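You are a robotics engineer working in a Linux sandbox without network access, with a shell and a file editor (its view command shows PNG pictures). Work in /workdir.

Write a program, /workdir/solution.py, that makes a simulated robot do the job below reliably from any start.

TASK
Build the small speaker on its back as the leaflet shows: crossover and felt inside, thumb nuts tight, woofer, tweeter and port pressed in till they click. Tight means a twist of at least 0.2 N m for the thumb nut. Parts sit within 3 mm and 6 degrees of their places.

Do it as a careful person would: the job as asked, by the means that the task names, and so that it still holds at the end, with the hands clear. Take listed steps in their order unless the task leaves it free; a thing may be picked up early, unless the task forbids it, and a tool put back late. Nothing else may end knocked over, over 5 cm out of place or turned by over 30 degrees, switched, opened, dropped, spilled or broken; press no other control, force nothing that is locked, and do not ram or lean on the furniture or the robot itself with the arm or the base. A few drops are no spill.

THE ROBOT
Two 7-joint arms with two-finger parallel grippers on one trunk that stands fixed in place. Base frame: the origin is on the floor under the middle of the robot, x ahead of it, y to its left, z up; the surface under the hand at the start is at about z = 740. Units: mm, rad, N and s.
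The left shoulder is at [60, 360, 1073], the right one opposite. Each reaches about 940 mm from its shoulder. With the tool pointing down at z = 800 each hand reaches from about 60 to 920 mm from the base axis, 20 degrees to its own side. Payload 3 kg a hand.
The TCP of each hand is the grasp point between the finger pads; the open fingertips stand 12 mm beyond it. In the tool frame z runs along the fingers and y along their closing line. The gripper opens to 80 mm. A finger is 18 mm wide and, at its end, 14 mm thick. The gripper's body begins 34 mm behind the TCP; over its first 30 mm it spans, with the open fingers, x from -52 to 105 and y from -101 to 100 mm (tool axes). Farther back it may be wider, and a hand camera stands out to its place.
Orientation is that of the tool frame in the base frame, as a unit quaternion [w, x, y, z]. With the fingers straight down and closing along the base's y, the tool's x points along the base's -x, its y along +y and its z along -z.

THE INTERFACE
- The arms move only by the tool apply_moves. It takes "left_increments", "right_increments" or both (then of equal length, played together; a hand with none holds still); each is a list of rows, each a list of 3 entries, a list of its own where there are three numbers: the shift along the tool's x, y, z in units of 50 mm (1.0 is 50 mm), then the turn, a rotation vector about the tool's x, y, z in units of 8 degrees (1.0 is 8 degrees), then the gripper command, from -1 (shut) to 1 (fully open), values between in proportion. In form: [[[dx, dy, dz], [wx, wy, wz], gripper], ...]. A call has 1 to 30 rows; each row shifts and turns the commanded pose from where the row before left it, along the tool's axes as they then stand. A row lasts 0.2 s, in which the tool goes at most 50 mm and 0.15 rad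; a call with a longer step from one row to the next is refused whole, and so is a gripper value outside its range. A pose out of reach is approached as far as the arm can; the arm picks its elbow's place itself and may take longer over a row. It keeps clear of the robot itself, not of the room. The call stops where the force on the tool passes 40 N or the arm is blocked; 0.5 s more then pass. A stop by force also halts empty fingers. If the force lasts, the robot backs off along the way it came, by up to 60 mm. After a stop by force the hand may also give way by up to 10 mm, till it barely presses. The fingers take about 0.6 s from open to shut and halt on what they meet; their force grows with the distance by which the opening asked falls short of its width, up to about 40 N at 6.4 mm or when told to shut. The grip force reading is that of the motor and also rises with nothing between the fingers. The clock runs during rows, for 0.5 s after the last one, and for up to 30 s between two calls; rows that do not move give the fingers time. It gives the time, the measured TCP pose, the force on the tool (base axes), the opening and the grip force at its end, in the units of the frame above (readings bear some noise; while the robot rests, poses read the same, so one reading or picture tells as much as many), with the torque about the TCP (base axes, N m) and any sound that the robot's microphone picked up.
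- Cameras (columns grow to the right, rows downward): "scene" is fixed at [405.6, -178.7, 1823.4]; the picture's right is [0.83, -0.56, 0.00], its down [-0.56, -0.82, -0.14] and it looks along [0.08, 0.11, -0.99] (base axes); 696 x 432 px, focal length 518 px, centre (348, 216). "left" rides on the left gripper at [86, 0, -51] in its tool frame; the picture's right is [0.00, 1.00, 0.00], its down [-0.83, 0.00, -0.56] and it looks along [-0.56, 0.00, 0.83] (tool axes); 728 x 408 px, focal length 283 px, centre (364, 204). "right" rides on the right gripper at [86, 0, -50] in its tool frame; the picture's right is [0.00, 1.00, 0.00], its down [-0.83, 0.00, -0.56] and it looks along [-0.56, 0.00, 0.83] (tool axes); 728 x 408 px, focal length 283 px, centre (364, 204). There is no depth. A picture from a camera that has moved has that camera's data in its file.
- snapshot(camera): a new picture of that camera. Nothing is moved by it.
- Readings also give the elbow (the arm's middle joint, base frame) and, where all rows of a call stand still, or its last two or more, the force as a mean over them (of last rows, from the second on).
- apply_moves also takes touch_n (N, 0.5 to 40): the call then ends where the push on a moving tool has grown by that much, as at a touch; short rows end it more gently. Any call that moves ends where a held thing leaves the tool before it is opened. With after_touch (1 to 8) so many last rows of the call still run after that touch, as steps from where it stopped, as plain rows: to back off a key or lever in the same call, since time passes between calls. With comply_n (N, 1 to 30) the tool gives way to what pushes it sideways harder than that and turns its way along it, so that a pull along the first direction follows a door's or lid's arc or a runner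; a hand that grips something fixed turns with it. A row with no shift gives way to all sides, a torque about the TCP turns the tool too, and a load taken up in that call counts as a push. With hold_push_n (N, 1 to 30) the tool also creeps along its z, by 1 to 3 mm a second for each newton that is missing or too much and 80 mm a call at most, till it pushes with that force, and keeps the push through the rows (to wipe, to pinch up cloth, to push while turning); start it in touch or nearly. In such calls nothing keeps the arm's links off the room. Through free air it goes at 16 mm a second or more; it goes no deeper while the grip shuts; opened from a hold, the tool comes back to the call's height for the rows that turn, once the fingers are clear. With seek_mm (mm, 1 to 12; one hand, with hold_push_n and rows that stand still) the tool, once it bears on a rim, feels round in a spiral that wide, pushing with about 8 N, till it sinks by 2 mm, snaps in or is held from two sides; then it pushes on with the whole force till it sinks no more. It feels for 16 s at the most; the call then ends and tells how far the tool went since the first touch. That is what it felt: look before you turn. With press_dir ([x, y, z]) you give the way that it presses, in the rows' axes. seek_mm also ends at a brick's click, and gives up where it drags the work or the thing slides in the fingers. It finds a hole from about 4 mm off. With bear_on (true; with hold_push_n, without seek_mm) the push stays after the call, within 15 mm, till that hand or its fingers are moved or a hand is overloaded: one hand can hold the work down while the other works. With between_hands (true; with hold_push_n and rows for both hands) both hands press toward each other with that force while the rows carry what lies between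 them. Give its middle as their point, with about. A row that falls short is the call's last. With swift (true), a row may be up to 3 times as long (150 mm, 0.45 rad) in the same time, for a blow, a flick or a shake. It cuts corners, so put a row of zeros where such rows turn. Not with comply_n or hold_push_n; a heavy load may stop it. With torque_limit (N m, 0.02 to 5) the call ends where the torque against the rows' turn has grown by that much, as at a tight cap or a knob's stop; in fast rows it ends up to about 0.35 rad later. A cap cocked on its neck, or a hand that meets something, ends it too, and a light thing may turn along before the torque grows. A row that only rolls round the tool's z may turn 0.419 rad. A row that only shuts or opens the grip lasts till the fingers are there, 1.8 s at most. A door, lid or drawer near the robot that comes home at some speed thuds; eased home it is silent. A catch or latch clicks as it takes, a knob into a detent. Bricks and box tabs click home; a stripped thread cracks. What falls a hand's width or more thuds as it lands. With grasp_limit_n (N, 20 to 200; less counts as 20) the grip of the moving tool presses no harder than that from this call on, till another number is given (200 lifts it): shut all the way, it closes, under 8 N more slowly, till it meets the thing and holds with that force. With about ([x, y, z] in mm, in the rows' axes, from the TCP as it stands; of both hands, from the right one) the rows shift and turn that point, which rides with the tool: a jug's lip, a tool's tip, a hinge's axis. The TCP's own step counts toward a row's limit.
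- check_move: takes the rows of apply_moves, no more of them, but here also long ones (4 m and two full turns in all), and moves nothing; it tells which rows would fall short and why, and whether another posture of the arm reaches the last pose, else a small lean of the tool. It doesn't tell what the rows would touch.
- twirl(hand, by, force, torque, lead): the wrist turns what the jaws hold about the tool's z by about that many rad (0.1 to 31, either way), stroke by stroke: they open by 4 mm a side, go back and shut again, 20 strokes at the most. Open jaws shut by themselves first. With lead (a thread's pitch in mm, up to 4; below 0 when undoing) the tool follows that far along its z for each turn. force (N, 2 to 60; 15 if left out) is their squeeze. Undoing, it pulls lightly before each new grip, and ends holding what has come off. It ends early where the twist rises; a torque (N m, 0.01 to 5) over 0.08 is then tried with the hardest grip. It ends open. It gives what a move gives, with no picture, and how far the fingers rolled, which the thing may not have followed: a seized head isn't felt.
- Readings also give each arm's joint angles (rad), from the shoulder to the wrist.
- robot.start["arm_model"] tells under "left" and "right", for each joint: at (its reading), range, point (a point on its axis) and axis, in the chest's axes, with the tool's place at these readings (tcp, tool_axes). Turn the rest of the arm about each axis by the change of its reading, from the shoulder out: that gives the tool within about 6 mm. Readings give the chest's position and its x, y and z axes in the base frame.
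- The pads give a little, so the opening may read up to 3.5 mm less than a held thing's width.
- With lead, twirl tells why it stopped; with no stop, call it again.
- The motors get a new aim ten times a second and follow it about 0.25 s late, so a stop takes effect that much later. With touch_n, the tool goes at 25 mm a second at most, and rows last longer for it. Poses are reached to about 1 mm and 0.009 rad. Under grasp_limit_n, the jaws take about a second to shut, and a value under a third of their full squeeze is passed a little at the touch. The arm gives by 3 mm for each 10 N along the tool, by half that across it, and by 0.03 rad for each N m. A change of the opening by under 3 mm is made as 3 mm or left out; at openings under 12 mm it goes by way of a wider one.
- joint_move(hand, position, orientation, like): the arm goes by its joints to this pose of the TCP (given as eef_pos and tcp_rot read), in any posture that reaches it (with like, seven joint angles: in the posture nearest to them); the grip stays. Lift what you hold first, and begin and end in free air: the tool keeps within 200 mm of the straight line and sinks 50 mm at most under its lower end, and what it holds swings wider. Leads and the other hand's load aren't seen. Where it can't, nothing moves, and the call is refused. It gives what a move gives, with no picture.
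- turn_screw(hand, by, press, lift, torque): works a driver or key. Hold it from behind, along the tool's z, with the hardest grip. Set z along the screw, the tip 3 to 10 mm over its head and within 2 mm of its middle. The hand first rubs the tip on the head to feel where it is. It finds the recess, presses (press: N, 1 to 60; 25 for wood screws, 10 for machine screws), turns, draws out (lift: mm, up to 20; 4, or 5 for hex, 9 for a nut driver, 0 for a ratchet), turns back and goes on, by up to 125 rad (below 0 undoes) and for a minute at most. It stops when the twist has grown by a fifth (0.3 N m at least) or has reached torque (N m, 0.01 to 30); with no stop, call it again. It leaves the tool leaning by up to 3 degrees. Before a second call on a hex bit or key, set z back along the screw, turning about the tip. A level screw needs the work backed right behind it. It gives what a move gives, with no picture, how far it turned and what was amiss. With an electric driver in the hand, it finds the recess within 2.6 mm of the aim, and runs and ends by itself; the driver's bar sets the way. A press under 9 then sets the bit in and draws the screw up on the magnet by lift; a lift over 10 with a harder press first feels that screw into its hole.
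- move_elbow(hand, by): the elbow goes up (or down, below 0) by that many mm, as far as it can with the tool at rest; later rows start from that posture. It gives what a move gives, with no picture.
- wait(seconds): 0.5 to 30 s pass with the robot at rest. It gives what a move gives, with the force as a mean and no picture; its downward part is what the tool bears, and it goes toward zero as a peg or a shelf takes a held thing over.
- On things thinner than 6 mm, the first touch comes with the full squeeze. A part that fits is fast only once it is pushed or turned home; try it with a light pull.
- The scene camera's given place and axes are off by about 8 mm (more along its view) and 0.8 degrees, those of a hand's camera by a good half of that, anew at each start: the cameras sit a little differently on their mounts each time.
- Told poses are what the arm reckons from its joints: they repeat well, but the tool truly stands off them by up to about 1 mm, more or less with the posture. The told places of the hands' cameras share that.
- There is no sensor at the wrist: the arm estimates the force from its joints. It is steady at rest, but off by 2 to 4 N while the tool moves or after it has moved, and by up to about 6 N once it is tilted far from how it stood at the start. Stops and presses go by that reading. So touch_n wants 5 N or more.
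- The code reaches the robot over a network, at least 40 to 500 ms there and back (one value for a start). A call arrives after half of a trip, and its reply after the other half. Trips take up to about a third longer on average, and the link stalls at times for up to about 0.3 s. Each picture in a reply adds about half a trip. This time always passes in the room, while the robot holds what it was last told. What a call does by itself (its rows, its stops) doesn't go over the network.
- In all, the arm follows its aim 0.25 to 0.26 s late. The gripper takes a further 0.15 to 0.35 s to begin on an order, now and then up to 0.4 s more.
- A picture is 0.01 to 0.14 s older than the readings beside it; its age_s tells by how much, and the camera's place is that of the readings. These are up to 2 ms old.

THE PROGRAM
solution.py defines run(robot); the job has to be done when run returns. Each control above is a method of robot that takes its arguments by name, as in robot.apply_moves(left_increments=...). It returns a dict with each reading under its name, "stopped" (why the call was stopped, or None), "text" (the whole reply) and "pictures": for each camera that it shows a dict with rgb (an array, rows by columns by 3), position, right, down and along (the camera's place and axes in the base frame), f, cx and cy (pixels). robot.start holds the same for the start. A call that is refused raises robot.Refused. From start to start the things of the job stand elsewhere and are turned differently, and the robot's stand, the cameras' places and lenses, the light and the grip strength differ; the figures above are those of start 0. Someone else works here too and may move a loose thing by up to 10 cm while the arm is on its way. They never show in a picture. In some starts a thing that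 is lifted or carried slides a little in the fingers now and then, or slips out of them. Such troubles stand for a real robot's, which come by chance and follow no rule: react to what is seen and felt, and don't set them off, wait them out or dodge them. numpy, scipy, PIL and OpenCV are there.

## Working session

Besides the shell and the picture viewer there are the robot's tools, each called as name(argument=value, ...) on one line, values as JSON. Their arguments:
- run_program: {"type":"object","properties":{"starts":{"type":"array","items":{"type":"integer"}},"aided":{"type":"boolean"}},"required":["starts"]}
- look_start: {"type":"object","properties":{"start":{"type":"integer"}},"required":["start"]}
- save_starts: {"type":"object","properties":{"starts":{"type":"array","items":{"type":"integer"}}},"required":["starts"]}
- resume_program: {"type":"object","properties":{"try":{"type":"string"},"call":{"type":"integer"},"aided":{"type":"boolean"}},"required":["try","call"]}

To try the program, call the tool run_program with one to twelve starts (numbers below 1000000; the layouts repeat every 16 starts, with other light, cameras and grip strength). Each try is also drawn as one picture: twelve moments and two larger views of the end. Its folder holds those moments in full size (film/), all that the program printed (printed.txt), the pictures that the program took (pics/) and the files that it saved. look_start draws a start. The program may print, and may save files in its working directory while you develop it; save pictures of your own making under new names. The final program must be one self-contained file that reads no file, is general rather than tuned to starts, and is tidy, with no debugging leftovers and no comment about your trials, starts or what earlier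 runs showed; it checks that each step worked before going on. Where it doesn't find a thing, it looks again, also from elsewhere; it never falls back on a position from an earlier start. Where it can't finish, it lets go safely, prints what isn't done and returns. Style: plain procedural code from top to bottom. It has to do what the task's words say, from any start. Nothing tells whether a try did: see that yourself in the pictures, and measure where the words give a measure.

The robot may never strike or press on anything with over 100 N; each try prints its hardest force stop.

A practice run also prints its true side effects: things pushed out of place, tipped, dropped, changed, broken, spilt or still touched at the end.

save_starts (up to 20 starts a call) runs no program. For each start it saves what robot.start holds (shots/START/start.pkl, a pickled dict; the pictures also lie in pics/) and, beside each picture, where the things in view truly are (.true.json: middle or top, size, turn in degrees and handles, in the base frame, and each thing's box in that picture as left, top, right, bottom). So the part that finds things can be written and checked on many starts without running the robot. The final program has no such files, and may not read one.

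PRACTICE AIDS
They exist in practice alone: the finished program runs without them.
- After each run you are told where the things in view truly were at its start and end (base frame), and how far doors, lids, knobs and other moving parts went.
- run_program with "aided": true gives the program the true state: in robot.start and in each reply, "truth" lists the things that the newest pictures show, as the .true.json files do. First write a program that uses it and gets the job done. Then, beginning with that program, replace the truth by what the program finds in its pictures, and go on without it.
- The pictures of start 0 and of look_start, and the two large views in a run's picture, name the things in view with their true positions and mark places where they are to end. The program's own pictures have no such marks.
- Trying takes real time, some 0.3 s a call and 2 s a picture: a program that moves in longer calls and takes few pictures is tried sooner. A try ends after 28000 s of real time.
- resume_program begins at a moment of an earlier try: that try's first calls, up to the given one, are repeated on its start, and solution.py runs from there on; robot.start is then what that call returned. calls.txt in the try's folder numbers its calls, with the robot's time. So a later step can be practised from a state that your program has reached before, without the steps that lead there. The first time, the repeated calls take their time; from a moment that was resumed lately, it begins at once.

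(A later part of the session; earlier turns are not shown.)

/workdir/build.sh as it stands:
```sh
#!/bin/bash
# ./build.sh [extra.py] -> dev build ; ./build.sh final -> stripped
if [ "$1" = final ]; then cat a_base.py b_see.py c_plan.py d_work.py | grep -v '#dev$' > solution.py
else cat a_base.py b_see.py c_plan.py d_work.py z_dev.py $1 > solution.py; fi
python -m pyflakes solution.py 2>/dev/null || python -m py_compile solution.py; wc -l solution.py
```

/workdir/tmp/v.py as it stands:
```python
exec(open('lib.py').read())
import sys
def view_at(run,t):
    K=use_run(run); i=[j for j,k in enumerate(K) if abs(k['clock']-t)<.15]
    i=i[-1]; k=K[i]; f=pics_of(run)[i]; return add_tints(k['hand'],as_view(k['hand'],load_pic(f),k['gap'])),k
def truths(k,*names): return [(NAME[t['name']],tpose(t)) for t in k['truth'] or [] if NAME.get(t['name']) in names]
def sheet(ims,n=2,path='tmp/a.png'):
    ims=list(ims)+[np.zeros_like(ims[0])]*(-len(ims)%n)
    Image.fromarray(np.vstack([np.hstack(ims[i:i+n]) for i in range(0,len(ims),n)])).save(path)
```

```bash
cd /workdir && sed -n 1,330p d_work.py
```

```text
# ---------------------------------------------------------------- looking over the table

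def search_table(name, views, foot):
    step = {'cabinet': 4, 'baffle': 4, 'crossover': 3, 'felt': 3}.get(name, 2)
    return search(name, views, (320, 1000, -620, 300), foot, np.arange(0, PERIOD.get(name, 1), 6), step)


def take_stock(views):
    """Finds all things anew, the large ones first; returns the names of the parts that it didn't find."""
    found, missing = [], []
    for name, area in (('leaflet', (700, 1080, -380, 130)), ('leaflet', (700, 1080, 280, 680)), ('rack', (480, 920, 80, 480))):
        x, score = search(name, masked(views, found), area, TABLE, np.arange(-102, -77, 3), 4)
        if score > 0.4:
            found.append(dict(name=name, x=search(name, masked(views, found), around(x, 6), TABLE, x[3] + np.arange(-2, 3), 1.5)[0]))
    closed = 'baffle' in FITTED
    x, score = search_table('baffle' if closed else 'cabinet', masked(views, found), TABLE + 78 * closed)
    note('stock cabinet', x, score)  #dev
    if THINGS:
        last = speaker()['x']
        x[3] = last[3] + wrap(x[3] - last[3], 180)
        if score < 0.4 or apart(x, last) < 8 and abs(x[3] - last[3]) < 5:
            x = last
    elif score < 0.4:
        return ['cabinet']
    found.append(dict(name='speaker' if closed else 'cabinet', x=at_height(x, TABLE)))
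    for name, count in {'baffle': 1, 'woofer': 1, 'crossover': 1, 'felt': 1, 'port': 1, 'tweeter': 1, 'nut': 4}.items():
        for _ in range(count - FITTED.count(name)):
            x, score = search_table(name, masked(views, found), TABLE + 22 * (name == 'baffle'))
            note('stock', name, x, '%.2f' % score, off_truth(name, x))  #dev
            if score > 0.42:
                known = not THINGS or any(apart(t['x'], x) < 10 and not t['doubt'] for t in named(name))
                found.append(dict(name=name, x=x, doubt=not known))
            else:
                missing.append(name)
    THINGS[:] = found + named('rest')
    return missing


def lookalikes():
    """The things that a fallen part could be mistaken for."""
    nuts = [dict(name='nut', x=on_speaker((*stud, 87))) for stud in TURNED]
    drivers = [dict(name=name, x=on_speaker(SEATS[name])) for name in HOLES if name in FITTED]
    return small_parts() + named('leaflet', 'rack') + nuts + drivers


def seek_fallen(name, views, lost):
    """Looks for a part in the cabinet and on top of things as well. One that doesn't show from afar,
    like the dark tweeter on the baffle, is to be examined under the place where it left the hand."""
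    views = masked(views, lookalikes() + named('baffle', 'speaker') * (name == 'tweeter'))
    kinds = [kind for kind in LOOKS if kind.endswith(name)]
    x, score = max((search_table(kind, views, TABLE + foot) for kind in kinds for foot in (0, 12, 31, 60, 87)), key=lambda result: result[1])
    note('fallen', name, x, '%.2f' % score, off_truth(name, x))  #dev
    x = x if score > 0.28 or name not in lost else pose([*lost[name][:2], TABLE])
    if score > 0.15 or name in lost:
        on_top = 'baffle' in FITTED and gap_to(speaker(), x) < 0
        THINGS.append(dict(name=name, x=at_height(x, TABLE + 78) if on_top else x, doubt=True))


def survey():
    """Looks over the whole table, and from further places while something is missing."""
    tours = [{'left': [(400, 130, 0, 0), (720, 130, 0, 0)],
              'right': [(470, -330, 0, -20), (450, -60, 0, -20), (720, -60, 0, 0), (720, -320, 0, 0)]},
             {'left': [(330, 150, 0, 0), (620, 90, -90, 0)],
              'right': [(420, -200, 0, -28), (560, -240, 90, 0), (760, -200, 80, 0), (700, -330, -90, 0)]}]
    views, lost = [], {t['name']: t['x'] for t in small_parts() if t['doubt']}
    for tour in tours:
        for hand, stops in tour.items():
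            park(other(hand))
            rise(hand)
            GAP[hand] = 80
            move(hand, within_reach(hand, at_height(AT[hand], 1040)))
            pictures = []
            for x, y, yaw, lean in stops:
                travel(hand, np.array([x, y, 1040, yaw, lean, 0.0]))
                pictures.append(snap(hand))
            if hand not in MOUNT:
                calibrate(hand, pictures)
                learn_tone(hand, [as_view(hand, p, 80) for p in pictures])
            views += [add_tints(hand, as_view(hand, p, 80)) for p in pictures]
        missing = take_stock(views)
        if not missing:
            break
    need('cabinet' not in missing, 'the cabinet was not found')
    for name in missing:
        seek_fallen(name, views, lost)


def locate_speaker(view):
    closed = 'baffle' in FITTED
    x = find('baffle' if closed else 'cabinet', view, at_height(speaker()['x'], TABLE + 78 * closed))
    need(x is not None, 'the cabinet is not where it was')
    speaker()['x'] = at_height(x, TABLE)


def view_speaker():
    """Measures where the speaker stands, from high enough to see all of it; returns that view."""
    x = speaker()['x']
    q = handiest('right', [pose(x[:3] + [0, 0, 220], x[3] + half) for half in range(-630, 631, 180)])
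    GAP['right'] = 80
    hover('right', within_reach('right', carried(pose([-25, 0, 0]), pose([0, 0, 0]), q)))
    view = look('right')
    locate_speaker(view)
    return view


def examine(thing):
    """Measures a part that may lie anyhow, from three sides, which differ from try to try."""
    name, x = thing['name'], thing['x']
    sides = np.array([-50, 0, 50]) + (0, 15, -15)[STATE['try'] % 3]

    def stops(hand):
        return np.array([pose(at_height(x, max(905, x[2] + 110))[:3] - turn([0, 0, yaw]) @ [40, 0, 0], yaw) for yaw in bearing(hand, x) + sides])

    hand = min(('right', 'left'), key=lambda side: strain(side, stops(side)).max() + 10 * (side == 'left'))
    GAP[hand] = 80
    views = []
    for q in stops(hand):
        hover(hand, within_reach(hand, q))
        views.append(look(hand))
    beside = [t for t in named('cabinet', 'speaker', 'baffle') if gap_to(t, x) > 0]
    views = masked(views, without(thing, lookalikes() + beside))
    x = crossover_pose(views, x) if name == 'crossover' else flat_pose(name, views, x) if name in PERIOD else round_pose(name, views, x)
    note('  raw', name, x)  #dev
    need(x is not None, f'the {name} could not be made out')
    for foot in (TABLE, TABLE + 22) if name == 'baffle' else (TABLE,):
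        if tilt(x) < 4 and abs(x[2] - foot) < 7:
            x = fit(name, views, pose([*x[:2], foot], x[3]))[0]
    note('EXAMINE', name, x, off_truth(name, x))  #dev
    thing['x'] = x


# ---------------------------------------------------------------- picking up and putting down

def handiest(hand, poses):
    """Of some poses, the one that strains the arm least."""
    poses = np.array(poses)
    return poses[strain(hand, poses).argmin()]


def holding():
    held = STATE['held']
    return bool(held) and reading(held['hand'], 'grip_width') > 8 and reading(held['hand'], 'finger_force') > 5


def hover(hand, q):
    """Brings the hand over a pose, high enough to pass everything on the way."""
    park(other(hand))
    rise(hand)
    way = way_round(hand, AT[hand], q) if holding() and STATE['held']['thing']['name'] != 'baffle' else [q]
    poses = np.vstack([np.linspace(a, b, 15) for a, b in zip([AT[hand], *way], way)])
    field = distance_field(big_things(), np.array([650, -100]), 480)
    for z in np.arange(900 + 1.5 * tilt(poses).max(), 1100, 20):
        poses[:, 2] = z
        if clearance(field, hand, poses, 80).min() > 15:
            break
    travel(hand, at_height(AT[hand], max(z, AT[hand][2])), *[at_height(stop, max(z, q[2])) for stop in way])
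    note('hover', hand, q, len(way), 'err', measured(hand) - AT[hand], 'elbow', reading(hand, 'elbow'))  #dev


def pick(thing, hand, q):
    """Corrects the grasp q by a close look, unless the part has just been examined, and shuts the fingers on it."""
    name, examined = thing['name'], thing['doubt']
    GAP[hand] = GRIPS[name][2]
    hover(hand, q)
    thing['doubt'] = True
    if not examined:
        descend(hand, q[2] + (75 if name == 'baffle' else 30))
        x = find(name, look(hand), thing['x'])
        x = thing['x'] if x is None and STATE['try'] > 2 else x
        need(x is not None and apart(x, thing['x']) < 12, f'the {name} is not where it was')
        q, thing['x'] = carried(q, thing['x'], x), x
        move(hand, at_height(q, AT[hand][2]))
    descend(hand, q[2] - 5 * in_cabinet(thing['x']), slack=3 + tilt(q) / 8 + 5 * examined)
    STATE['held'] = dict(thing=thing, hand=hand, grasp=at_height(q, measured(hand)[2]))
    width = grip(hand, 0)
    note('picked', name, hand, q, 'err', measured(hand) - q, 'width', width, reading(hand, 'force'))  #dev
    need(width > (12 if examined else GRIPS[name][3] - 4), f'the fingers missed the {name}')


def let_go(hand, gap):
    STATE['held'] = None
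    grip(hand, gap)
    rise(hand)


def put_down(keep_free=()):
    """Sets the part in hand on a free spot of the table, or the baffle back on its rest."""
    thing, hand, grasp = (STATE['held'][key] for key in ('thing', 'hand', 'grasp'))
    rise(hand)
    if thing['name'] == 'baffle':
        q = baffle_grasp(at_height(named('rest')[0]['x'], TABLE + 22), grasp[3] - thing['x'][3])
    else:
        q = free_spot(thing, hand, grasp, without(thing, THINGS) + list(keep_free))
    hover(hand, q)
    lower(hand, q[2] + 8)
    lower(hand, q[2] - 3 * (tilt(thing['x']) > 0), slack=12, touch=6)
    note('put down', thing['name'], q, 'z', AT[hand][2], reading(hand, 'force'))  #dev
    need(holding(), f"the {thing['name']} slipped out")
    thing['x'] = at_height(pose(carried(thing['x'], grasp, q)[:3], thing['x'][3] + q[3] - grasp[3]), TABLE + 22 * (thing['name'] == 'baffle'))
    let_go(hand, GRIPS[thing['name']][2])


def shift(thing, grasp, keep_free):
    doubt = thing['doubt']
    pick(thing, *grasp[1:3])
    put_down(keep_free)
    thing['doubt'] = doubt


def relocate(thing, keep_free=()):
    """Moves a part to where the right hand can take it upright, after any small part that hinders that.
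    A toppled part with no room for the hand to turn it is only brought into the clear."""
    thing['cramped'] = False
    grasp = any_grasp(thing, THINGS)
    if grasp[0] < 1 and thing['name'] in PROFILES and tilt(thing['x']) > 20:
        thing['cramped'] = True
        plain = any_grasp(thing, THINGS)
        thing['cramped'] = plain[0] > grasp[0] + 2
        grasp = plain if thing['cramped'] else grasp
    if grasp[3] < 6:
        freer = any_grasp(thing, big_things())
        for part in without(thing, small_parts()):
            room = clearance(distance_field([part], thing['x'], 240), freer[1], freer[2][None], GRIPS[thing['name']][2])[0]
            if freer[3] > grasp[3] + 2 and room < 6:
                shift(part, any_grasp(part, THINGS), keep_free)
        grasp = any_grasp(thing, THINGS)
    note('relocate', thing['name'], thing['x'], 'CRAMPED' * int(thing['cramped']), '%.1f %s %s %.1f' % grasp)  #dev
    need(grasp[0] > -45, f"no hand can get at the {thing['name']}")
    shift(thing, grasp, keep_free)


def place_cabinet():
    """Pulls the cabinet nearer by its end wall, where it is out of reach or shuts a part in."""
    goal, in_way = cabinet_goal()
    note('cabinet goal', goal - speaker()['x'], [t['name'] for t in in_way])  #dev
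    if apart(goal, speaker()['x']) < 1:
        return
    for thing in in_way:
        relocate(thing, sweep(speaker(), goal))
    view_speaker()
    x = speaker()['x']
    wall = min(place(x, [(0, 94, 74), (0, -94, 74)]), key=lambda point: point[0])
    q = handiest('right', [pose(wall, x[3] + half) for half in range(-540, 541, 180)])
    GAP['right'] = 40
    hover('right', q)
    descend('right', q[2])
    need(4 < grip('right', 0) < 14, "the fingers missed the cabinet's wall")
    move('right', q + pose([*(goal - x)[:2], 0]), step=8)
    speaker()['x'] = pose(goal[:3], x[3])
    let_go('right', 40)
    view_speaker()


def baffle_grasp(x, yaw):
    """The fingers go into the woofer's and the tweeter's hole."""
    q = carried(pose((0, 11.4, GRIPS['baffle'][0]), yaw), pose([0, 0, 0]), x)
    return np.r_[q[:2], max(q[2], TABLE + 13.5), wrap(q[3]), q[4:]]


def look_in_hand():
    """Measures the part in the right hand; returns the view with that part masked out."""
    held = STATE['held']
    thing, view = held['thing'], look('right')
    hand = np.r_[view['tcp'], AT['right'][3:]]
    guess = carried(thing['x'], held['grasp'], hand)
    x, match = fit(thing['name'], [view], guess)
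    sunk = max(fit(thing['name'], [view], guess - pose([0, 0, depth]))[1] for depth in (4, 7, 11))
    note('in hand', thing['name'], x, 'moved', x - guess, 'match %.2f sunk %.2f' % (match, sunk), 'err', off_truth(thing['name'], x))  #dev
    need(holding() and match > max(0.2, sunk - 0.12), f"the {thing['name']} sits badly in the fingers")
    need('seen' not in held or apart(x, guess) < 3 and abs(x[3] - guess[3]) < 3, f"the {thing['name']} slid in the fingers")
    held.update(grasp=carried(hand, x, thing['x']), seen=True)
    return masked([view], [dict(thing, x=x)])[0]


def fetch(name):
    """Takes a part with the right hand, in the grasp from which it is fitted."""
    need(named(name), f'the {name} was not found')
    thing = max(named(name), key=lambda t: fitting_grasp(t, THINGS)[0])
    if name == 'baffle':
        if not named('rest'):
            THINGS.append(dict(name='rest', x=pose([*thing['x'][:2], TABLE], thing['x'][3])))
        options = np.array([[baffle_grasp(x, half) for x in (thing['x'], on_speaker(SEATS[name]))] for half in (0, 180)])
        q = min(options, key=lambda both: strain('right', both).sum())[0]
    else:
        if fitting_grasp(thing, THINGS)[0] < 4:
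            relocate(thing)
        q = fitting_grasp(thing, THINGS)[2]
    pick(thing, 'right', q)
    look_in_hand()


# ---------------------------------------------------------------- fitting the parts

def stroke_ends(point):
    """The yaws between which the right hand can roll over a point, whole eighths of a turn apart like the nut's flats."""
    high = min(100, 240 + point[1] / 2)
    return high, high - 45 * min(4, (high - bearing('right', point) + 105) // 45)


def over_seat(seat):
    """The right hand's pose that puts the part in hand on a seat."""
    thing, grasp = STATE['held']['thing'], STATE['held']['grasp']
    x, twist = on_speaker(seat), grasp[3] - thing['x'][3]
    if thing['name'] == 'nut':
        yaws = [stroke_ends(x)[0] - twist]
    elif thing['name'] in PERIOD:
        yaws = x[3] + np.arange(-1440, 1441, PERIOD[thing['name']])
    else:
        yaws = x[3] - twist + np.arange(-630, 631, 180)
    return handiest('right', [carried(grasp, thing['x'], pose(x[:3], yaw)) for yaw in yaws])


def bring(name, seat):
    """Fetches a part and holds it just over the speaker, above its seat; returns the hand's height for the seat."""
    fetch(name)
    q = over_seat(seat)
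    need(strain('right', q) < 60, 'the speaker is out of reach')
    hover('right', q)
    descend('right', q[2] + 112 - seat[2])
    view = look_in_hand()
    locate_speaker(view)
    if name == 'nut':
        expected = on_speaker((*seat[:2], 87))
        stud, match = fit('stud', [view], expected)
        note('stud', stud - expected, '%.2f' % match)  #dev
        if match > 0.35:
            speaker()['x'] = carried(speaker()['x'], expected, stud)
    q = over_seat(seat)
    move('right', at_height(q, AT['right'][2]))
    return q[2]
```

```bash
cd /workdir && sed -n 330,600p d_work.py; cat e8.py; cat tmp/c3.py
```

```text
    return q[2]


def set_in(z, slack):
    """Lowers the part in hand to height z, feeling for the way in if it lands on a rim."""
    down = lower('right', z - 4, slack + 4, touch=6)
    note('set in', z, measured('right')[2] - z, reading('right', 'force'))  #dev
    if not down and holding():
        stay('right', 3, hold_push_n=8, seek_mm=4)
        AT['right'] = measured('right')
        note('  seek', AT['right'], AT['right'][2] - z, STATE['reply']['stopped'])  #dev
    need(holding() and measured('right')[2] < z + slack, 'the part did not go into its place')


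def count_as_fitted(thing):
    FITTED.append(thing['name'])
    THINGS[:] = without(thing, THINGS)
    if thing['name'] == 'baffle':
        speaker()['name'] = 'speaker'


def is_at(name, x, within):
    seat = on_speaker(SEATS[name])
    return apart(x, seat) < within and abs(x[2] - seat[2]) < 3 and tilt(x) < 5 and abs(wrap(x[3] - seat[3], PERIOD[name])) < 5


def confirm(name):
    """Looks whether the crossover or the felt, which was felt to be down, is still in its place."""
    view = view_speaker()
    x = find(name, view, on_speaker(SEATS[name]), least=0.8)
    note('CONFIRM', name, None if x is None else x - on_speaker(SEATS[name]), off_truth(name, on_speaker(SEATS[name])))  #dev
    need(x is not None and is_at(name, x, within=5), f'the {name} is not in its place')
    count_as_fitted(named(name)[0])


def fit_crossover():
    if 'crossover' not in FITTED:
        set_in(bring('crossover', SEATS['crossover']), slack=3.5)
        let_go('right', 40)
        confirm('crossover')


def felt_is_down():
    """Feels for the felt's top with the fingertips: on the ribs round its pocket it stands higher."""
    return lower('right', TABLE + 46, slack=6, touch=5) and measured('right')[2] > TABLE + 48


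def fit_felt():
    """The fingers can only open while their thick part is over the rim, so the felt sinks the last bit by itself."""
    if 'felt' not in FITTED:
        bring('felt', SEATS['felt'])
        descend('right', TABLE + 62)
        grip('right', 59)
        need(grip('right', 24) < 30, 'the felt clings to the fingers')
        need(felt_is_down(), 'the felt is not down in its pocket')
        note('felt top', measured('right'))  #dev
        let_go('right', 24)
        confirm('felt')


def fit_baffle():
    """The baffle only sinks to the cabinet's rim when all four studs have come through it."""
    if 'baffle' not in FITTED:
        set_in(bring('baffle', SEATS['baffle']), slack=2.5)
        count_as_fitted(STATE['held']['thing'])
        let_go('right', 78)
        view_speaker()


def tighten(stud, low):
    """Turns on in small steps, at most to the yaw low. The nut is tight when its flats force the fingers apart
    or the whole speaker turns along for more than one step: either takes about twice the twist that is asked for."""
    grip('right', 0)
    view, widths, swivels = look('right'), [], []
    while AT['right'][3] > low + 4:
        need(not roll('right', AT['right'][3] - 5, 5), 'the hand could not roll')
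        TURNED[stud] += 5
        before, view = view, look('right')
        widths.append(reading('right', 'grip_width'))
        swivels.append(swivel(before, view, speaker()['x'], stud))
        note('  tighten', TURNED[stud], 'T %.2f swivel %.1f' % (reading('right', 'wrist_torque')[2], swivels[-1]), 'w', widths[-1], nut_truth())  #dev
        if widths[-1] - min(widths) > 0.65 or np.minimum(swivels[-3:], 3).sum() >= 4.5:
            pivot = on_speaker((*stud, 0))
            speaker()['x'] = carried(speaker()['x'], pivot, pivot - [0, 0, 0, sum(swivels[-3:]), 0, 0])
            return True
    return False


def screw_down(stud):
    """Runs a nut down its six turns of thread stroke by stroke, and tightens it."""
    high, low = stroke_ends(on_speaker((*stud, 0)))
    GAP['right'] = 36
    hover('right', pose(on_speaker((*stud, 150))[:3], high))
    descend('right', TABLE + 145)
    view = look('right')
    locate_speaker(view)
    nut = find('nut', view, on_speaker((*stud, 93 - min(TURNED[stud] / 360, 6))), within=6, least=0.7)
    if nut is None and not TURNED[stud]:
        del TURNED[stud]
        FITTED.remove('nut')
    need(nut is not None, 'the nut is not on its stud')
    centre = pose([*nut[:2], TABLE + 88 + GRIPS['nut'][0]], high)
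    move('right', at_height(centre, AT['right'][2]))
    descend('right', centre[2])
    note('screw', centre, high, low, nut_truth())  #dev
    limit = max(TURNED[stud], THREAD) + 540
    while True:
        need(grip('right', 19) > GRIPS['nut'][3] - 3, 'the fingers missed the nut')
        if TURNED[stud] < THREAD - 1:
            stopped = roll('right', max(low, high - THREAD + TURNED[stud]), 24)
            TURNED[stud] += high - AT['right'][3]
            need(not stopped, f'the hand could not roll: {stopped}')
        note('stroke', int(TURNED[stud]), reading('right', 'wrist_torque'), reading('right', 'force'), reading('right', 'grip_width'), nut_truth())  #dev
        if TURNED[stud] >= THREAD - 1 and AT['right'][3] > low + 20 and tighten(stud, low):
            return let_go('right', 36)
        grip('right', 36)
        need(not roll('right', high, 24), 'the hand could not roll back')
        need(TURNED[stud] < limit, 'the nut does not seat')


def fit_nut(stud):
    if stud not in TURNED:
        set_in(bring('nut', (*stud, 93)), slack=3)
        count_as_fitted(STATE['held']['thing'])
        TURNED[stud] = 0
        let_go('right', 36)
    screw_down(stud)


def fit_driver(name):
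    """Sets the port, woofer or tweeter in its hole and pushes harder and harder until it clicks."""
    z = bring(name, SEATS[name])
    STATE['clicked'] = False
    set_in(z, slack=8)
    for push in (22, 30, 30):
        if not STATE['clicked']:
            stay('right', 8, hold_push_n=push)
            AT['right'] = measured('right')
            note('press', push, AT['right'], reading('right', 'force'), extra())  #dev
    need(STATE['clicked'], f'the {name} did not click')
    count_as_fitted(STATE['held']['thing'])
    let_go('right', GRIPS[name][2])


# ---------------------------------------------------------------- after a trouble

def free_hands():
    """Sets down whatever is held, opens the fingers and takes both hands up."""
    held = STATE['held']
    if held:
        stay(held['hand'], 3)
        if holding():
            put_down()
        else:
            held['thing']['x'] = pose([*AT[held['hand']][:2], TABLE])
    STATE['held'] = None
    for hand in SHOULDER:
        if AT[hand][2] < 880 and GAP[hand] < reading(hand, 'grip_width') > 4:
            grip(hand, min(80, reading(hand, 'grip_width') + 12))
        rise(hand)


def drag_felt(x):
    """Drags the felt, which can't be gripped inside the cabinet, toward its pocket; returns whether it sank in."""
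    seat = on_speaker(SEATS['felt'])
    twist = np.clip(wrap(seat[3] - x[3], 180), -30, 30)
    q = handiest('right', [pose(place(x, (0, 0, 26)) + [0, 0, 12], seat[3] + half - twist / 2) for half in range(-630, 631, 180)])
    GAP['right'] = 14
    hover('right', q)
    descend('right', q[2] + 8)
    lower('right', q[2] - 5, slack=10, touch=5)
    pull = (seat - x)[:2] + 7 * unit((seat - x)[:2])
    go('right', AT['right'] + pose([*pull, 0], twist), step=2, hold_push_n=5)
    AT['right'] = measured('right')
    move('right', AT['right'] + pose([0, 0, 6]))
    down = felt_is_down()
    rise('right')
    view_speaker()
    return down


def put_right(thing):
    """Deals with a part that may have fallen: it stays if it is in its place, else it is stood upright on the table."""
    name = thing['name']
    for _ in range(7):
        examine(thing)
        x = thing['x']
        for stud in STUDS if name == 'nut' else []:
            if stud not in TURNED and apart(x, on_speaker((*stud, 0))) < 4 and x[2] > TABLE + 80:
                TURNED[stud] = 0
                return count_as_fitted(thing)
        if name in ('crossover', 'baffle') and is_at(name, x, within=2.7):
            return count_as_fitted(thing)
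        if name == 'baffle' or tilt(x) == 0 and x[2] == TABLE:
            thing['doubt'] = False
            return
        if name != 'felt' or not in_cabinet(x) or x[2] > TABLE + 36:
            relocate(thing)
        elif drag_felt(x):
            return confirm(name)
    need(False, f'the {name} could not be stood upright')


def take_bearings():
    """Finds out how things stand, and gets them ready for the next step."""
    free_hands()
    survey()
    if not any(t['doubt'] for t in named('baffle')):
        view_speaker()
    for thing in named('baffle') + small_parts():
        if thing['doubt']:
            put_right(thing)
    if 'baffle' not in FITTED:
        place_cabinet()


# ---------------------------------------------------------------- the job

def attempt(title, step, *details):
    """Does a step; after any trouble it takes its bearings and tries again."""
    for number in range(1, 11):
        if number > DEV['tries']: break  #dev
        STATE['try'] = number
        try:
            if number > 1 or not THINGS:
                take_bearings()
            note('STEP', title)  #dev
            step(*details)
            return True
        except (RuntimeError, STATE['robot'].Refused) as trouble:
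            print(f'{title}: {trouble}')
            note('TROUBLE', title, trouble)  #dev
    return False


def run(robot):
    for memory in STATE, AT, GAP, MOUNT, TONE, THINGS, FITTED, TURNED:
        memory.clear()
    STATE.update(robot=robot, reply=robot.start, held=None, clicked=False)
    for hand in SHOULDER:
        AT[hand], GAP[hand] = measured(hand), 80
    steps = [('crossover', fit_crossover), ('felt', fit_felt), ('baffle', fit_baffle)]
    steps += [(f'thumb nut {i + 1}', fit_nut, stud) for i, stud in enumerate(STUDS)]
    steps += [(name, fit_driver, name) for name in ('port', 'woofer', 'tweeter')]
    steps = dev_steps(steps)  #dev
    while steps and attempt(*steps[0]):
        steps.pop(0)
    try:
        free_hands()
        for hand in SHOULDER:
            park(hand)
    except (RuntimeError, robot.Refused) as trouble:
        print(f'Clearing the hands: {trouble}')
    print('Not done: ' + ', '.join(step[0] for step in steps) if steps else 'The speaker is built.')
    dump()  #dev

def drop_crossover():
    dice = np.random.default_rng(int(abs(AT['left'][0] * 10 + THINGS[4]['x'][0] + STATE['reply']['clock'])))
    thing = named('crossover')[0]
    fetch('crossover')
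    q = free_spot(thing, 'right', STATE['held']['grasp'], without(thing, THINGS))
    hover('right', q)
    b = np.radians(bearing('right', q) + dice.uniform(-25, 25)); lean = dice.uniform(45, 62)
    q = np.r_[q[:2], 850, np.degrees(b), lean * np.cos(b), lean * np.sin(b)]
    move('right', at_height(q, 930)); move('right', at_height(q, 870))
    thing['x'] = pose([*q[:2], TABLE])
    let_go('right', 80)
    move('right', pose([*q[:2], 950], q[3]))

def dev_steps(steps): return [('drop', drop_crossover), ('right', take_bearings)] * 3 + steps[:1]
exec(open('tmp/v.py').read())
import re,time
def green_miss(views, poses):
    turns = attitude(poses).transpose(0, 2, 1)
    total = 0
    for d in -8, -2, 2, 8:
        total += np.sign(d) * evidence(views, 'green', poses[:, None, :3] + contour((0, 0, 35 + d, 22 + d, 0), 1, 9)[0] @ turns).mean(1)
    for view in views:
        total += 0.15 * np.sign(((view['p'] - poses[:, :3]) * turns[:, 2]).sum(1)) * (evidence([view], 'green', poses[:, :3]) - 0.5)
    return total
def toppled(views, guess):
    out=[]
    for side in (-1,1),(1,1),(1,-1),(-1,-1):
        low=np.r_[guess[:2]-35,TABLE+5,0,np.minimum(0,np.multiply(side,180))]; high=np.r_[guess[:2]+35,TABLE+55,180,np.maximum(0,np.multiply(side,180))]
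        x=cheapest(lambda p: green_miss(views,p),low,high,6000)
        x=fit('crossover',views,x,(6,4,3,2),loose=True)[0]
        out.append((green_miss(views,x[None])[0],x))
    return out
sets=[]
for run in sorted(sum([glob.glob(p) for p in sys.argv[1:]],[])):
    L=open(run+'/log.txt').read().split('\n')
    for l in L:
        if 'raw crossover' not in l: continue
        t=float(l.split()[0]); K=use_run(run); F=pics_of(run); i=[j for j,k in enumerate(K) if abs(k['clock']-t)<.15][-1]
        THINGS[:]=K[i]['things']; FITTED[:]=K[i]['fitted']
        th=named('crossover')[0]; g=th['x']
        views=[add_tints(K[j]['hand'],as_view(K[j]['hand'],load_pic(F[j]),K[j]['gap'])) for j in (i-2,i-1,i)]
        beside = [t for t in named('cabinet', 'speaker', 'baffle') if gap_to(t, g) > 0]
        views = masked(views, without(th, lookalikes() + beside))
        T=[t for j in (i-2,i-1,i) for t in K[j]['truth'] if t['name']=='crossover board'][-1]
        t0=time.time(); y=crossover_pose(views,g); i=DEBUG[0][1:].argmin()+1; z=DEBUG[1][DEBUG[0].argmin()]
        print(run[5:],t,'true',T['tilt'],'tilt %.0f err %s'%(tilt(y),place(y,(0,0,14))-T['centre']),'| flat %.2f top %.2f'%(DEBUG[0][0],DEBUG[0][i]),'%.2f'%abs(attitude(y)[:,0]@attitude(z)[:,0]),'%.0fs'%(time.time()-t0))
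```

```bash
cd /workdir && cat tmp/v.py && cat z_dev.py && python - <<'E'
s=open('tmp/c3.py').read()
i=s.index('def green_miss'); j=s.index('sets=[]')
open('tmp/c3.py','w').write(s[:i]+s[j:])
E
ls runs | tail -30
```

```text
exec(open('lib.py').read())
import sys
def view_at(run,t):
    K=use_run(run); i=[j for j,k in enumerate(K) if abs(k['clock']-t)<.15]
    i=i[-1]; k=K[i]; f=pics_of(run)[i]; return add_tints(k['hand'],as_view(k['hand'],load_pic(f),k['gap'])),k
def truths(k,*names): return [(NAME[t['name']],tpose(t)) for t in k['truth'] or [] if NAME.get(t['name']) in names]
def sheet(ims,n=2,path='tmp/a.png'):
    ims=list(ims)+[np.zeros_like(ims[0])]*(-len(ims)%n)
    Image.fromarray(np.vstack([np.hstack(ims[i:i+n]) for i in range(0,len(ims),n)])).save(path)


DEBUG = []
DEV = dict(true=[], keep=[], elbow=0, tries=10)
TNAME={'speaker cabinet':'cabinet','crossover board':'crossover','felt block':'felt','baffle board':'baffle','woofer':'woofer','tweeter':'tweeter','port tube':'port','thumb nut':'nut','leaflet':'leaflet'}
def note(*a): print('%6.1f' % STATE['reply']['clock'], *a, file=open('log.txt', 'a'))
def extra(): return [l for l in STATE['reply']['text'].split('\n') if not l.startswith(('left_', 'right_', 'chest', 'clock', 'truth', 'right joints', 'left joints'))]
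def trace(hand, n, options):
    r = STATE['reply']
    print('%6.1f' % r['clock'], hand, n, options, measured(hand), 'F', r[hand + '_force'], 'T', r[hand + '_wrist_torque'], 'w', r[hand + '_grip_width'], r[hand + '_finger_force'], 'elb', r[hand + '_elbow'], r[hand + '_joint angles'], r['stopped'], extra(), file=open('trace.txt', 'a'))
    DEV['elbow'] = min(DEV['elbow'], r['right_elbow'][1])
    if r['right_elbow'][1] < -400: note('   ELBOW', r['right_elbow'], measured('right'))
    watch(r)
    if any(w in l for l in extra() for w in ('heard', 'leant', 'left the', 'out of reach', 'blocked')): note('   EXTRA', hand, extra())
def keep(hand, reply):
    watch(reply)
    for t in reply.get('truth') or []:
        if t['name'] in TNAME:
            n = TNAME[t['name']]; x = pose([*t['centre'][:2], t['foot_top_z'][0]], t['yaw'])
            if n == 'cabinet': x[:3] = place(x, np.array([0, -6., 0]))
            DEV['true'] = [o for o in DEV['true'] if not (o[0] == n and (n != 'nut' or apart(o[1], x) < 20))] + [(n, x, t['tilt'], np.array(t['centre'], float))]
    DEV['keep'].append(dict(hand=hand, clock=STATE['reply']['clock'], at=AT[hand].copy(), gap=reading(hand, 'grip_width'), truth=reply.get('truth'), fitted=list(FITTED), things=[dict(t) for t in THINGS]))
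    note('   pic', len(DEV['keep']) - 1, hand, AT[hand])
    dump()
def off_truth(name, x):
    c = [o for o in DEV['true'] if o[0] == name]
    if not c: return ''
    o = min(c, key=lambda o: np.linalg.norm(o[1][:3] - x[:3])); h = max(s[6] for s in SOLIDS[name]) / 2; d = (x - o[1])[:4]; d[3] = wrap(d[3], PERIOD.get(name, 1e-3))
    if name != 'cabinet': d[:3] = place(x, (0, 0, h)) - o[3]
    return f'{d} tilt {o[2]}'
def report(): return ''
def dump():
    pickle.dump(dict(keep=DEV['keep'], mount=MOUNT, tone=TONE), open('keep.pkl', 'wb'))
def dev_steps(steps): return steps

def nut_truth():
    T = STATE['reply'].get('truth') or []; p = measured('right')
    n = [t for t in T if t['name'] == 'thumb nut' and apart(np.array(t['centre']), p) < 20]; b = [t for t in T if t['name'] == 'baffle board']
    if not n or not b: return ''
    return 'nut %s foot %s | baffle %s yaw %s | rel %s' % (np.array(n[0]['centre'][:2]) - p[:2], n[0]['foot_top_z'][0], b[0]['centre'][:2], b[0]['yaw'], wrap(n[0]['yaw'] - b[0]['yaw']))

def watch(r):
    last = DEV.setdefault('last', {}); held = STATE.get('held')
    seen = []
    for t in r.get('truth') or []:
        c = np.array(t['centre'], float); n = t['name']
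        same = [k for k in last if k[0] == n and k not in seen]
        k = min(same, key=lambda k: np.linalg.norm(last[k][0] - c)) if same else None
        if k is not None and np.linalg.norm(last[k][0] - c) > 12 and len(same) + sum(s[0] == n for s in seen) < {'thumb nut': 4, 'leaflet': 2, 'control knob': 9, 'short glass valve': 9, 'transformer module': 9, 'metal valve': 9, 'tall glass valve': 9}.get(n, 1): k = None
        if k is None: k = (n, sum(kk[0] == n for kk in last)); last[k] = (c, t['yaw'], t.get('tilt', 0))
        seen.append(k)
        near = [h for h in SHOULDER if np.linalg.norm(measured(h)[:3] - c) < 50]
        if held and TNAME.get(n) == held['thing']['name'] and near:
            q = measured(held['hand']); rel = np.r_[(c - q[:3]) @ axes(q), wrap(t['yaw'] - q[3]), t.get('tilt', 0)]
            if 'rel' in held and (np.linalg.norm(rel[:3] - held['rel'][:3]) > 1.9 or abs(wrap(rel[3] - held['rel'][3])) > 2 or abs(rel[4] - held['rel'][4]) > 2):
                note('   SLID', n, rel - held['rel'], 'tilt', rel[4], 'at', q); held['rel'] = rel
            held.setdefault('rel', rel)
        elif (np.linalg.norm(last[k][0] - c) > 6 or abs(t.get('tilt', 0) - last[k][2]) > 5) and not near:
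            note('   MOVED', n, last[k][0], '->', c, 'yaw', last[k][1], t['yaw'], 'tilt', t.get('tilt'), 'hands', measured('left')[:3], measured('right')[:3])
        last[k] = (c, t['yaw'], t.get('tilt', 0))
037_start114
037_start118
037_start120
037_start122
037_start123
037_start124
037_start127
038_start124
038_start127
038_start128
038_start129
038_start130
038_start131
038_start132
038_start133
038_start134
038_start135
039_start300
039_start301
039_start302
039_start303
039_start304
039_start305
039_start306
039_start307
039_start308
039_start309
040_start130
040_start138
040_start142
```

```bash
cd /workdir && cat lib.py | head -40; ./build.sh && timeout 560 python tmp/c3.py 'runs/040*' 'runs/038*' 'runs/037*' 2>&1 | tail -50; cp tmp/final_038.py solution.py
```

```text
import os; os.environ['OMP_NUM_THREADS']='1'
import glob
for f in ('a_base','b_see','c_plan','d_work','z_dev'):
    if os.path.exists(f'/workdir/{f}.py'): exec(compile(open(f'/workdir/{f}.py').read(),f,'exec'))
from tools import montage
from PIL import Image
np.set_printoptions(precision=2, suppress=True, linewidth=170)
NAME={'speaker cabinet':'cabinet','crossover board':'crossover','felt block':'felt','baffle board':'baffle','woofer':'woofer','tweeter':'tweeter','port tube':'port','thumb nut':'nut'}
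def tpose(t):
    x=pose([*t['centre'][:2],t['foot_top_z'][0]],t['yaw'])
    if t['name']=='speaker cabinet': x[:3]=place(x,np.array([0,-6.,0]))
    return x
def get(s):
    run=glob.glob(f'runs/00[789]_start{s}')[0]
    K=pickle.load(open(run+'/keep.pkl','rb'));TT=K[-1]['truth'];K=[k for k in K[:-1] if k['hand']!='scene']
    for h in ('left','right'): MOUNT[h]=np.load(f'tmp/cal{s}{h}.npy')
    for k in K: k['cam']=as_view(k['hand'],k['pic'],80)
    for h in ('left','right'): learn_tone(h,[k['cam'] for k in K if k['hand']==h and k['name']=='survey'])
    for k in K: add_tints(k['hand'],k['cam'])
    return K,[(NAME[t['name']],tpose(t)) for t in TT if t['name'] in NAME],TT
COL=dict(yellow=(255,220,0),red=(255,0,0),green=(0,255,0),grey=(60,90,255),white=(255,255,255),brown=(150,80,30))
def paint(c): return np.clip(sum(c[k][...,None]*np.array(v) for k,v in COL.items()),0,255).astype(np.uint8)
def note(*a): pass
def off_truth(*a): return None
import json
def load_pic(path):
    p=json.load(open(path.replace('.png','.json'))); p['rgb']=np.array(Image.open(path).convert('RGB')); return p
def use_run(run):
    D=pickle.load(open(run+'/keep.pkl','rb')); MOUNT.update(D['mount']); TONE.update(D['tone']); return D['keep']
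def pics_of(run): return sorted([f for f in glob.glob(run+'/pics/*.png') if not os.path.basename(f).startswith('000')],key=lambda f:int(os.path.basename(f).split('_')[0]))
def overlay(view,items,scale=1):
    im=cv2.resize(np.clip(view['image'],0,255).astype(np.uint8),None,fx=scale,fy=scale,interpolation=cv2.INTER_CUBIC)
    for name,x in items:
        for u in project(view,place(x,outline(name,x,view)[0])): cv2.circle(im,tuple(((u+.5)*scale).astype(int)),1,(255,0,255),-1)
    return im
1605 solution.py
037_start114 112.0 true 0 tilt 0 err [-0.07  0.89  1.26] | flat -0.69 top -0.25 1.00 7s
037_start114 183.6 true 0 tilt 0 err [0.33 0.49 1.21] | flat -0.52 top -0.14 1.00 7s
037_start123 151.4 true 0 tilt 1 err [-0.35 -0.04 -0.63] | flat -0.70 top -0.20 1.00 7s
038_start127 202.4 true 0 tilt 0 err [ 0.27 -0.21  0.23] | flat -0.81 top -0.10 1.00 7s
038_start128 138.0 true 0 tilt 1 err [ 0.64 -0.   -0.94] | flat -0.81 top -0.14 1.00 7s
038_start129 112.8 true 0 tilt 1 err [ 0.6   1.08 -1.88] | flat -0.76 top -0.18 1.00 6s
038_start131 255.2 true 0 tilt 0 err [ 0.14  1.19 -2.07] | flat -0.53 top -0.13 1.00 6s
038_start131 413.1 true 111 tilt 114 err [-0.58  1.37 -1.29] | flat 0.07 top -0.89 1.00 9s
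038_start131 523.5 true 111 tilt 114 err [ 0.32  1.64 -0.94] | flat 0.38 top -0.55 1.00 9s
038_start131 608.4 true 111 tilt 114 err [-0.6   1.32 -0.92] | flat -0.09 top -1.00 1.00 6s
038_start131 708.0 true 0 tilt 0 err [-0.23  1.22 -1.16] | flat -0.71 top -0.10 1.00 7s
038_start131 815.8 true 0 tilt 0 err [ 0.05  0.76 -1.65] | flat -0.83 top -0.13 1.00 6s
038_start133 128.4 true 0 tilt 0 err [ 0.25 -0.14  1.87] | flat -0.63 top -0.11 1.00 7s
040_start130 130.9 true 111 tilt 114 err [-0.81  1.09  0.24] | flat 0.06 top -0.38 1.00 9s
040_start130 243.9 true 111 tilt 113 err [-0.89  0.29  1.69] | flat 0.53 top -0.87 1.00 9s
040_start130 329.2 true 111 tilt 113 err [-0.29 -0.37  1.45] | flat -0.18 top -1.16 1.00 10s
040_start130 419.9 true 111 tilt 113 err [-0.54 -0.63 -0.33] | flat 0.78 top -0.25 1.00 8s
040_start130 543.4 true 0 tilt 0 err [-0.13  0.19  0.81] | flat -0.66 top -0.10 1.00 8s
040_start130 746.4 true 137 tilt 127 err [ -79.88 -100.91   10.35] | flat 1.01 top 0.12 1.00 8s
040_start130 847.5 true 137 tilt 126 err [-77.09 -46.15   8.69] | flat 0.51 top 0.07 1.00 9s
040_start130 947.5 true 137 tilt 139 err [-0.06  0.47 -0.37] | flat 0.56 top -0.40 1.00 9s
040_start130 1033.3 true 0 tilt 0 err [-0.87  0.45  1.19] | flat -0.73 top -0.13 1.00 8s
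040_start130 1178.6 true 0 tilt 0 err [0.32 0.54 0.49] | flat -0.76 top -0.08 1.00 7s
040_start130 1271.8 true 0 tilt 0 err [-0.14  0.9   0.71] | flat -0.77 top -0.07 1.00 6s
040_start138 134.7 true 178 tilt 179 err [ 0.02 -1.04  1.91] | flat -1.06 top -1.89 1.00 7s
040_start138 227.8 true 180 tilt 179 err [-0.35  0.34  0.34] | flat -1.39 top -2.32 1.00 8s
040_start138 356.4 true 180 tilt 179 err [ 0.1  -0.25  0.02] | flat -1.32 top -2.30 1.00 8s
040_start138 430.0 true 180 tilt 179 err [-0.79 -0.82  0.83] | flat -0.77 top -2.31 1.00 7s
040_start138 498.1 true 180 tilt 179 err [ 0.54 -3.01 -1.77] | flat -0.81 top -2.20 1.00 7s
040_start138 686.4 true 180 tilt 179 err [-0.65 -0.77  2.45] | flat -1.25 top -2.14 1.00 6s
040_start138 756.1 true 180 tilt 179 err [-0.6  -0.61  2.14] | flat -1.25 top -2.12 1.00 7s
040_start138 850.2 true 180 tilt 179 err [-0.56  0.48  2.04] | flat -1.26 top -2.16 1.00 6s
040_start138 919.8 true 180 tilt 179 err [-0.3   0.51  1.96] | flat -1.03 top -1.91 1.00 7s
040_start138 1012.6 true 180 tilt 179 err [0.27 0.17 1.93] | flat -0.93 top -1.51 1.00 8s
040_start142 194.3 true 0 tilt 1 err [ 0.47 -0.79 -0.03] | flat -0.85 top -0.15 1.00 8s
040_start142 285.4 true 0 tilt 1 err [ 0.25 -0.04 -0.37] | flat -0.70 top -0.02 1.00 7s
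040_start142 395.5 true 0 tilt 1 err [ 0.58 -0.09 -0.17] | flat -0.62 top -0.24 1.00 7s
040_start142 528.1 true 0 tilt 1 err [ 0.14 -0.13 -0.17] | flat -0.87 top -0.27 1.00 7s
040_start142 640.8 true 0 tilt 1 err [-0.07 -0.23 -0.34] | flat -0.57 top -0.28 1.00 7s
040_start142 740.8 true 0 tilt 1 err [-0.35 -0.58  0.01] | flat -0.59 top -0.20 1.00 6s
```

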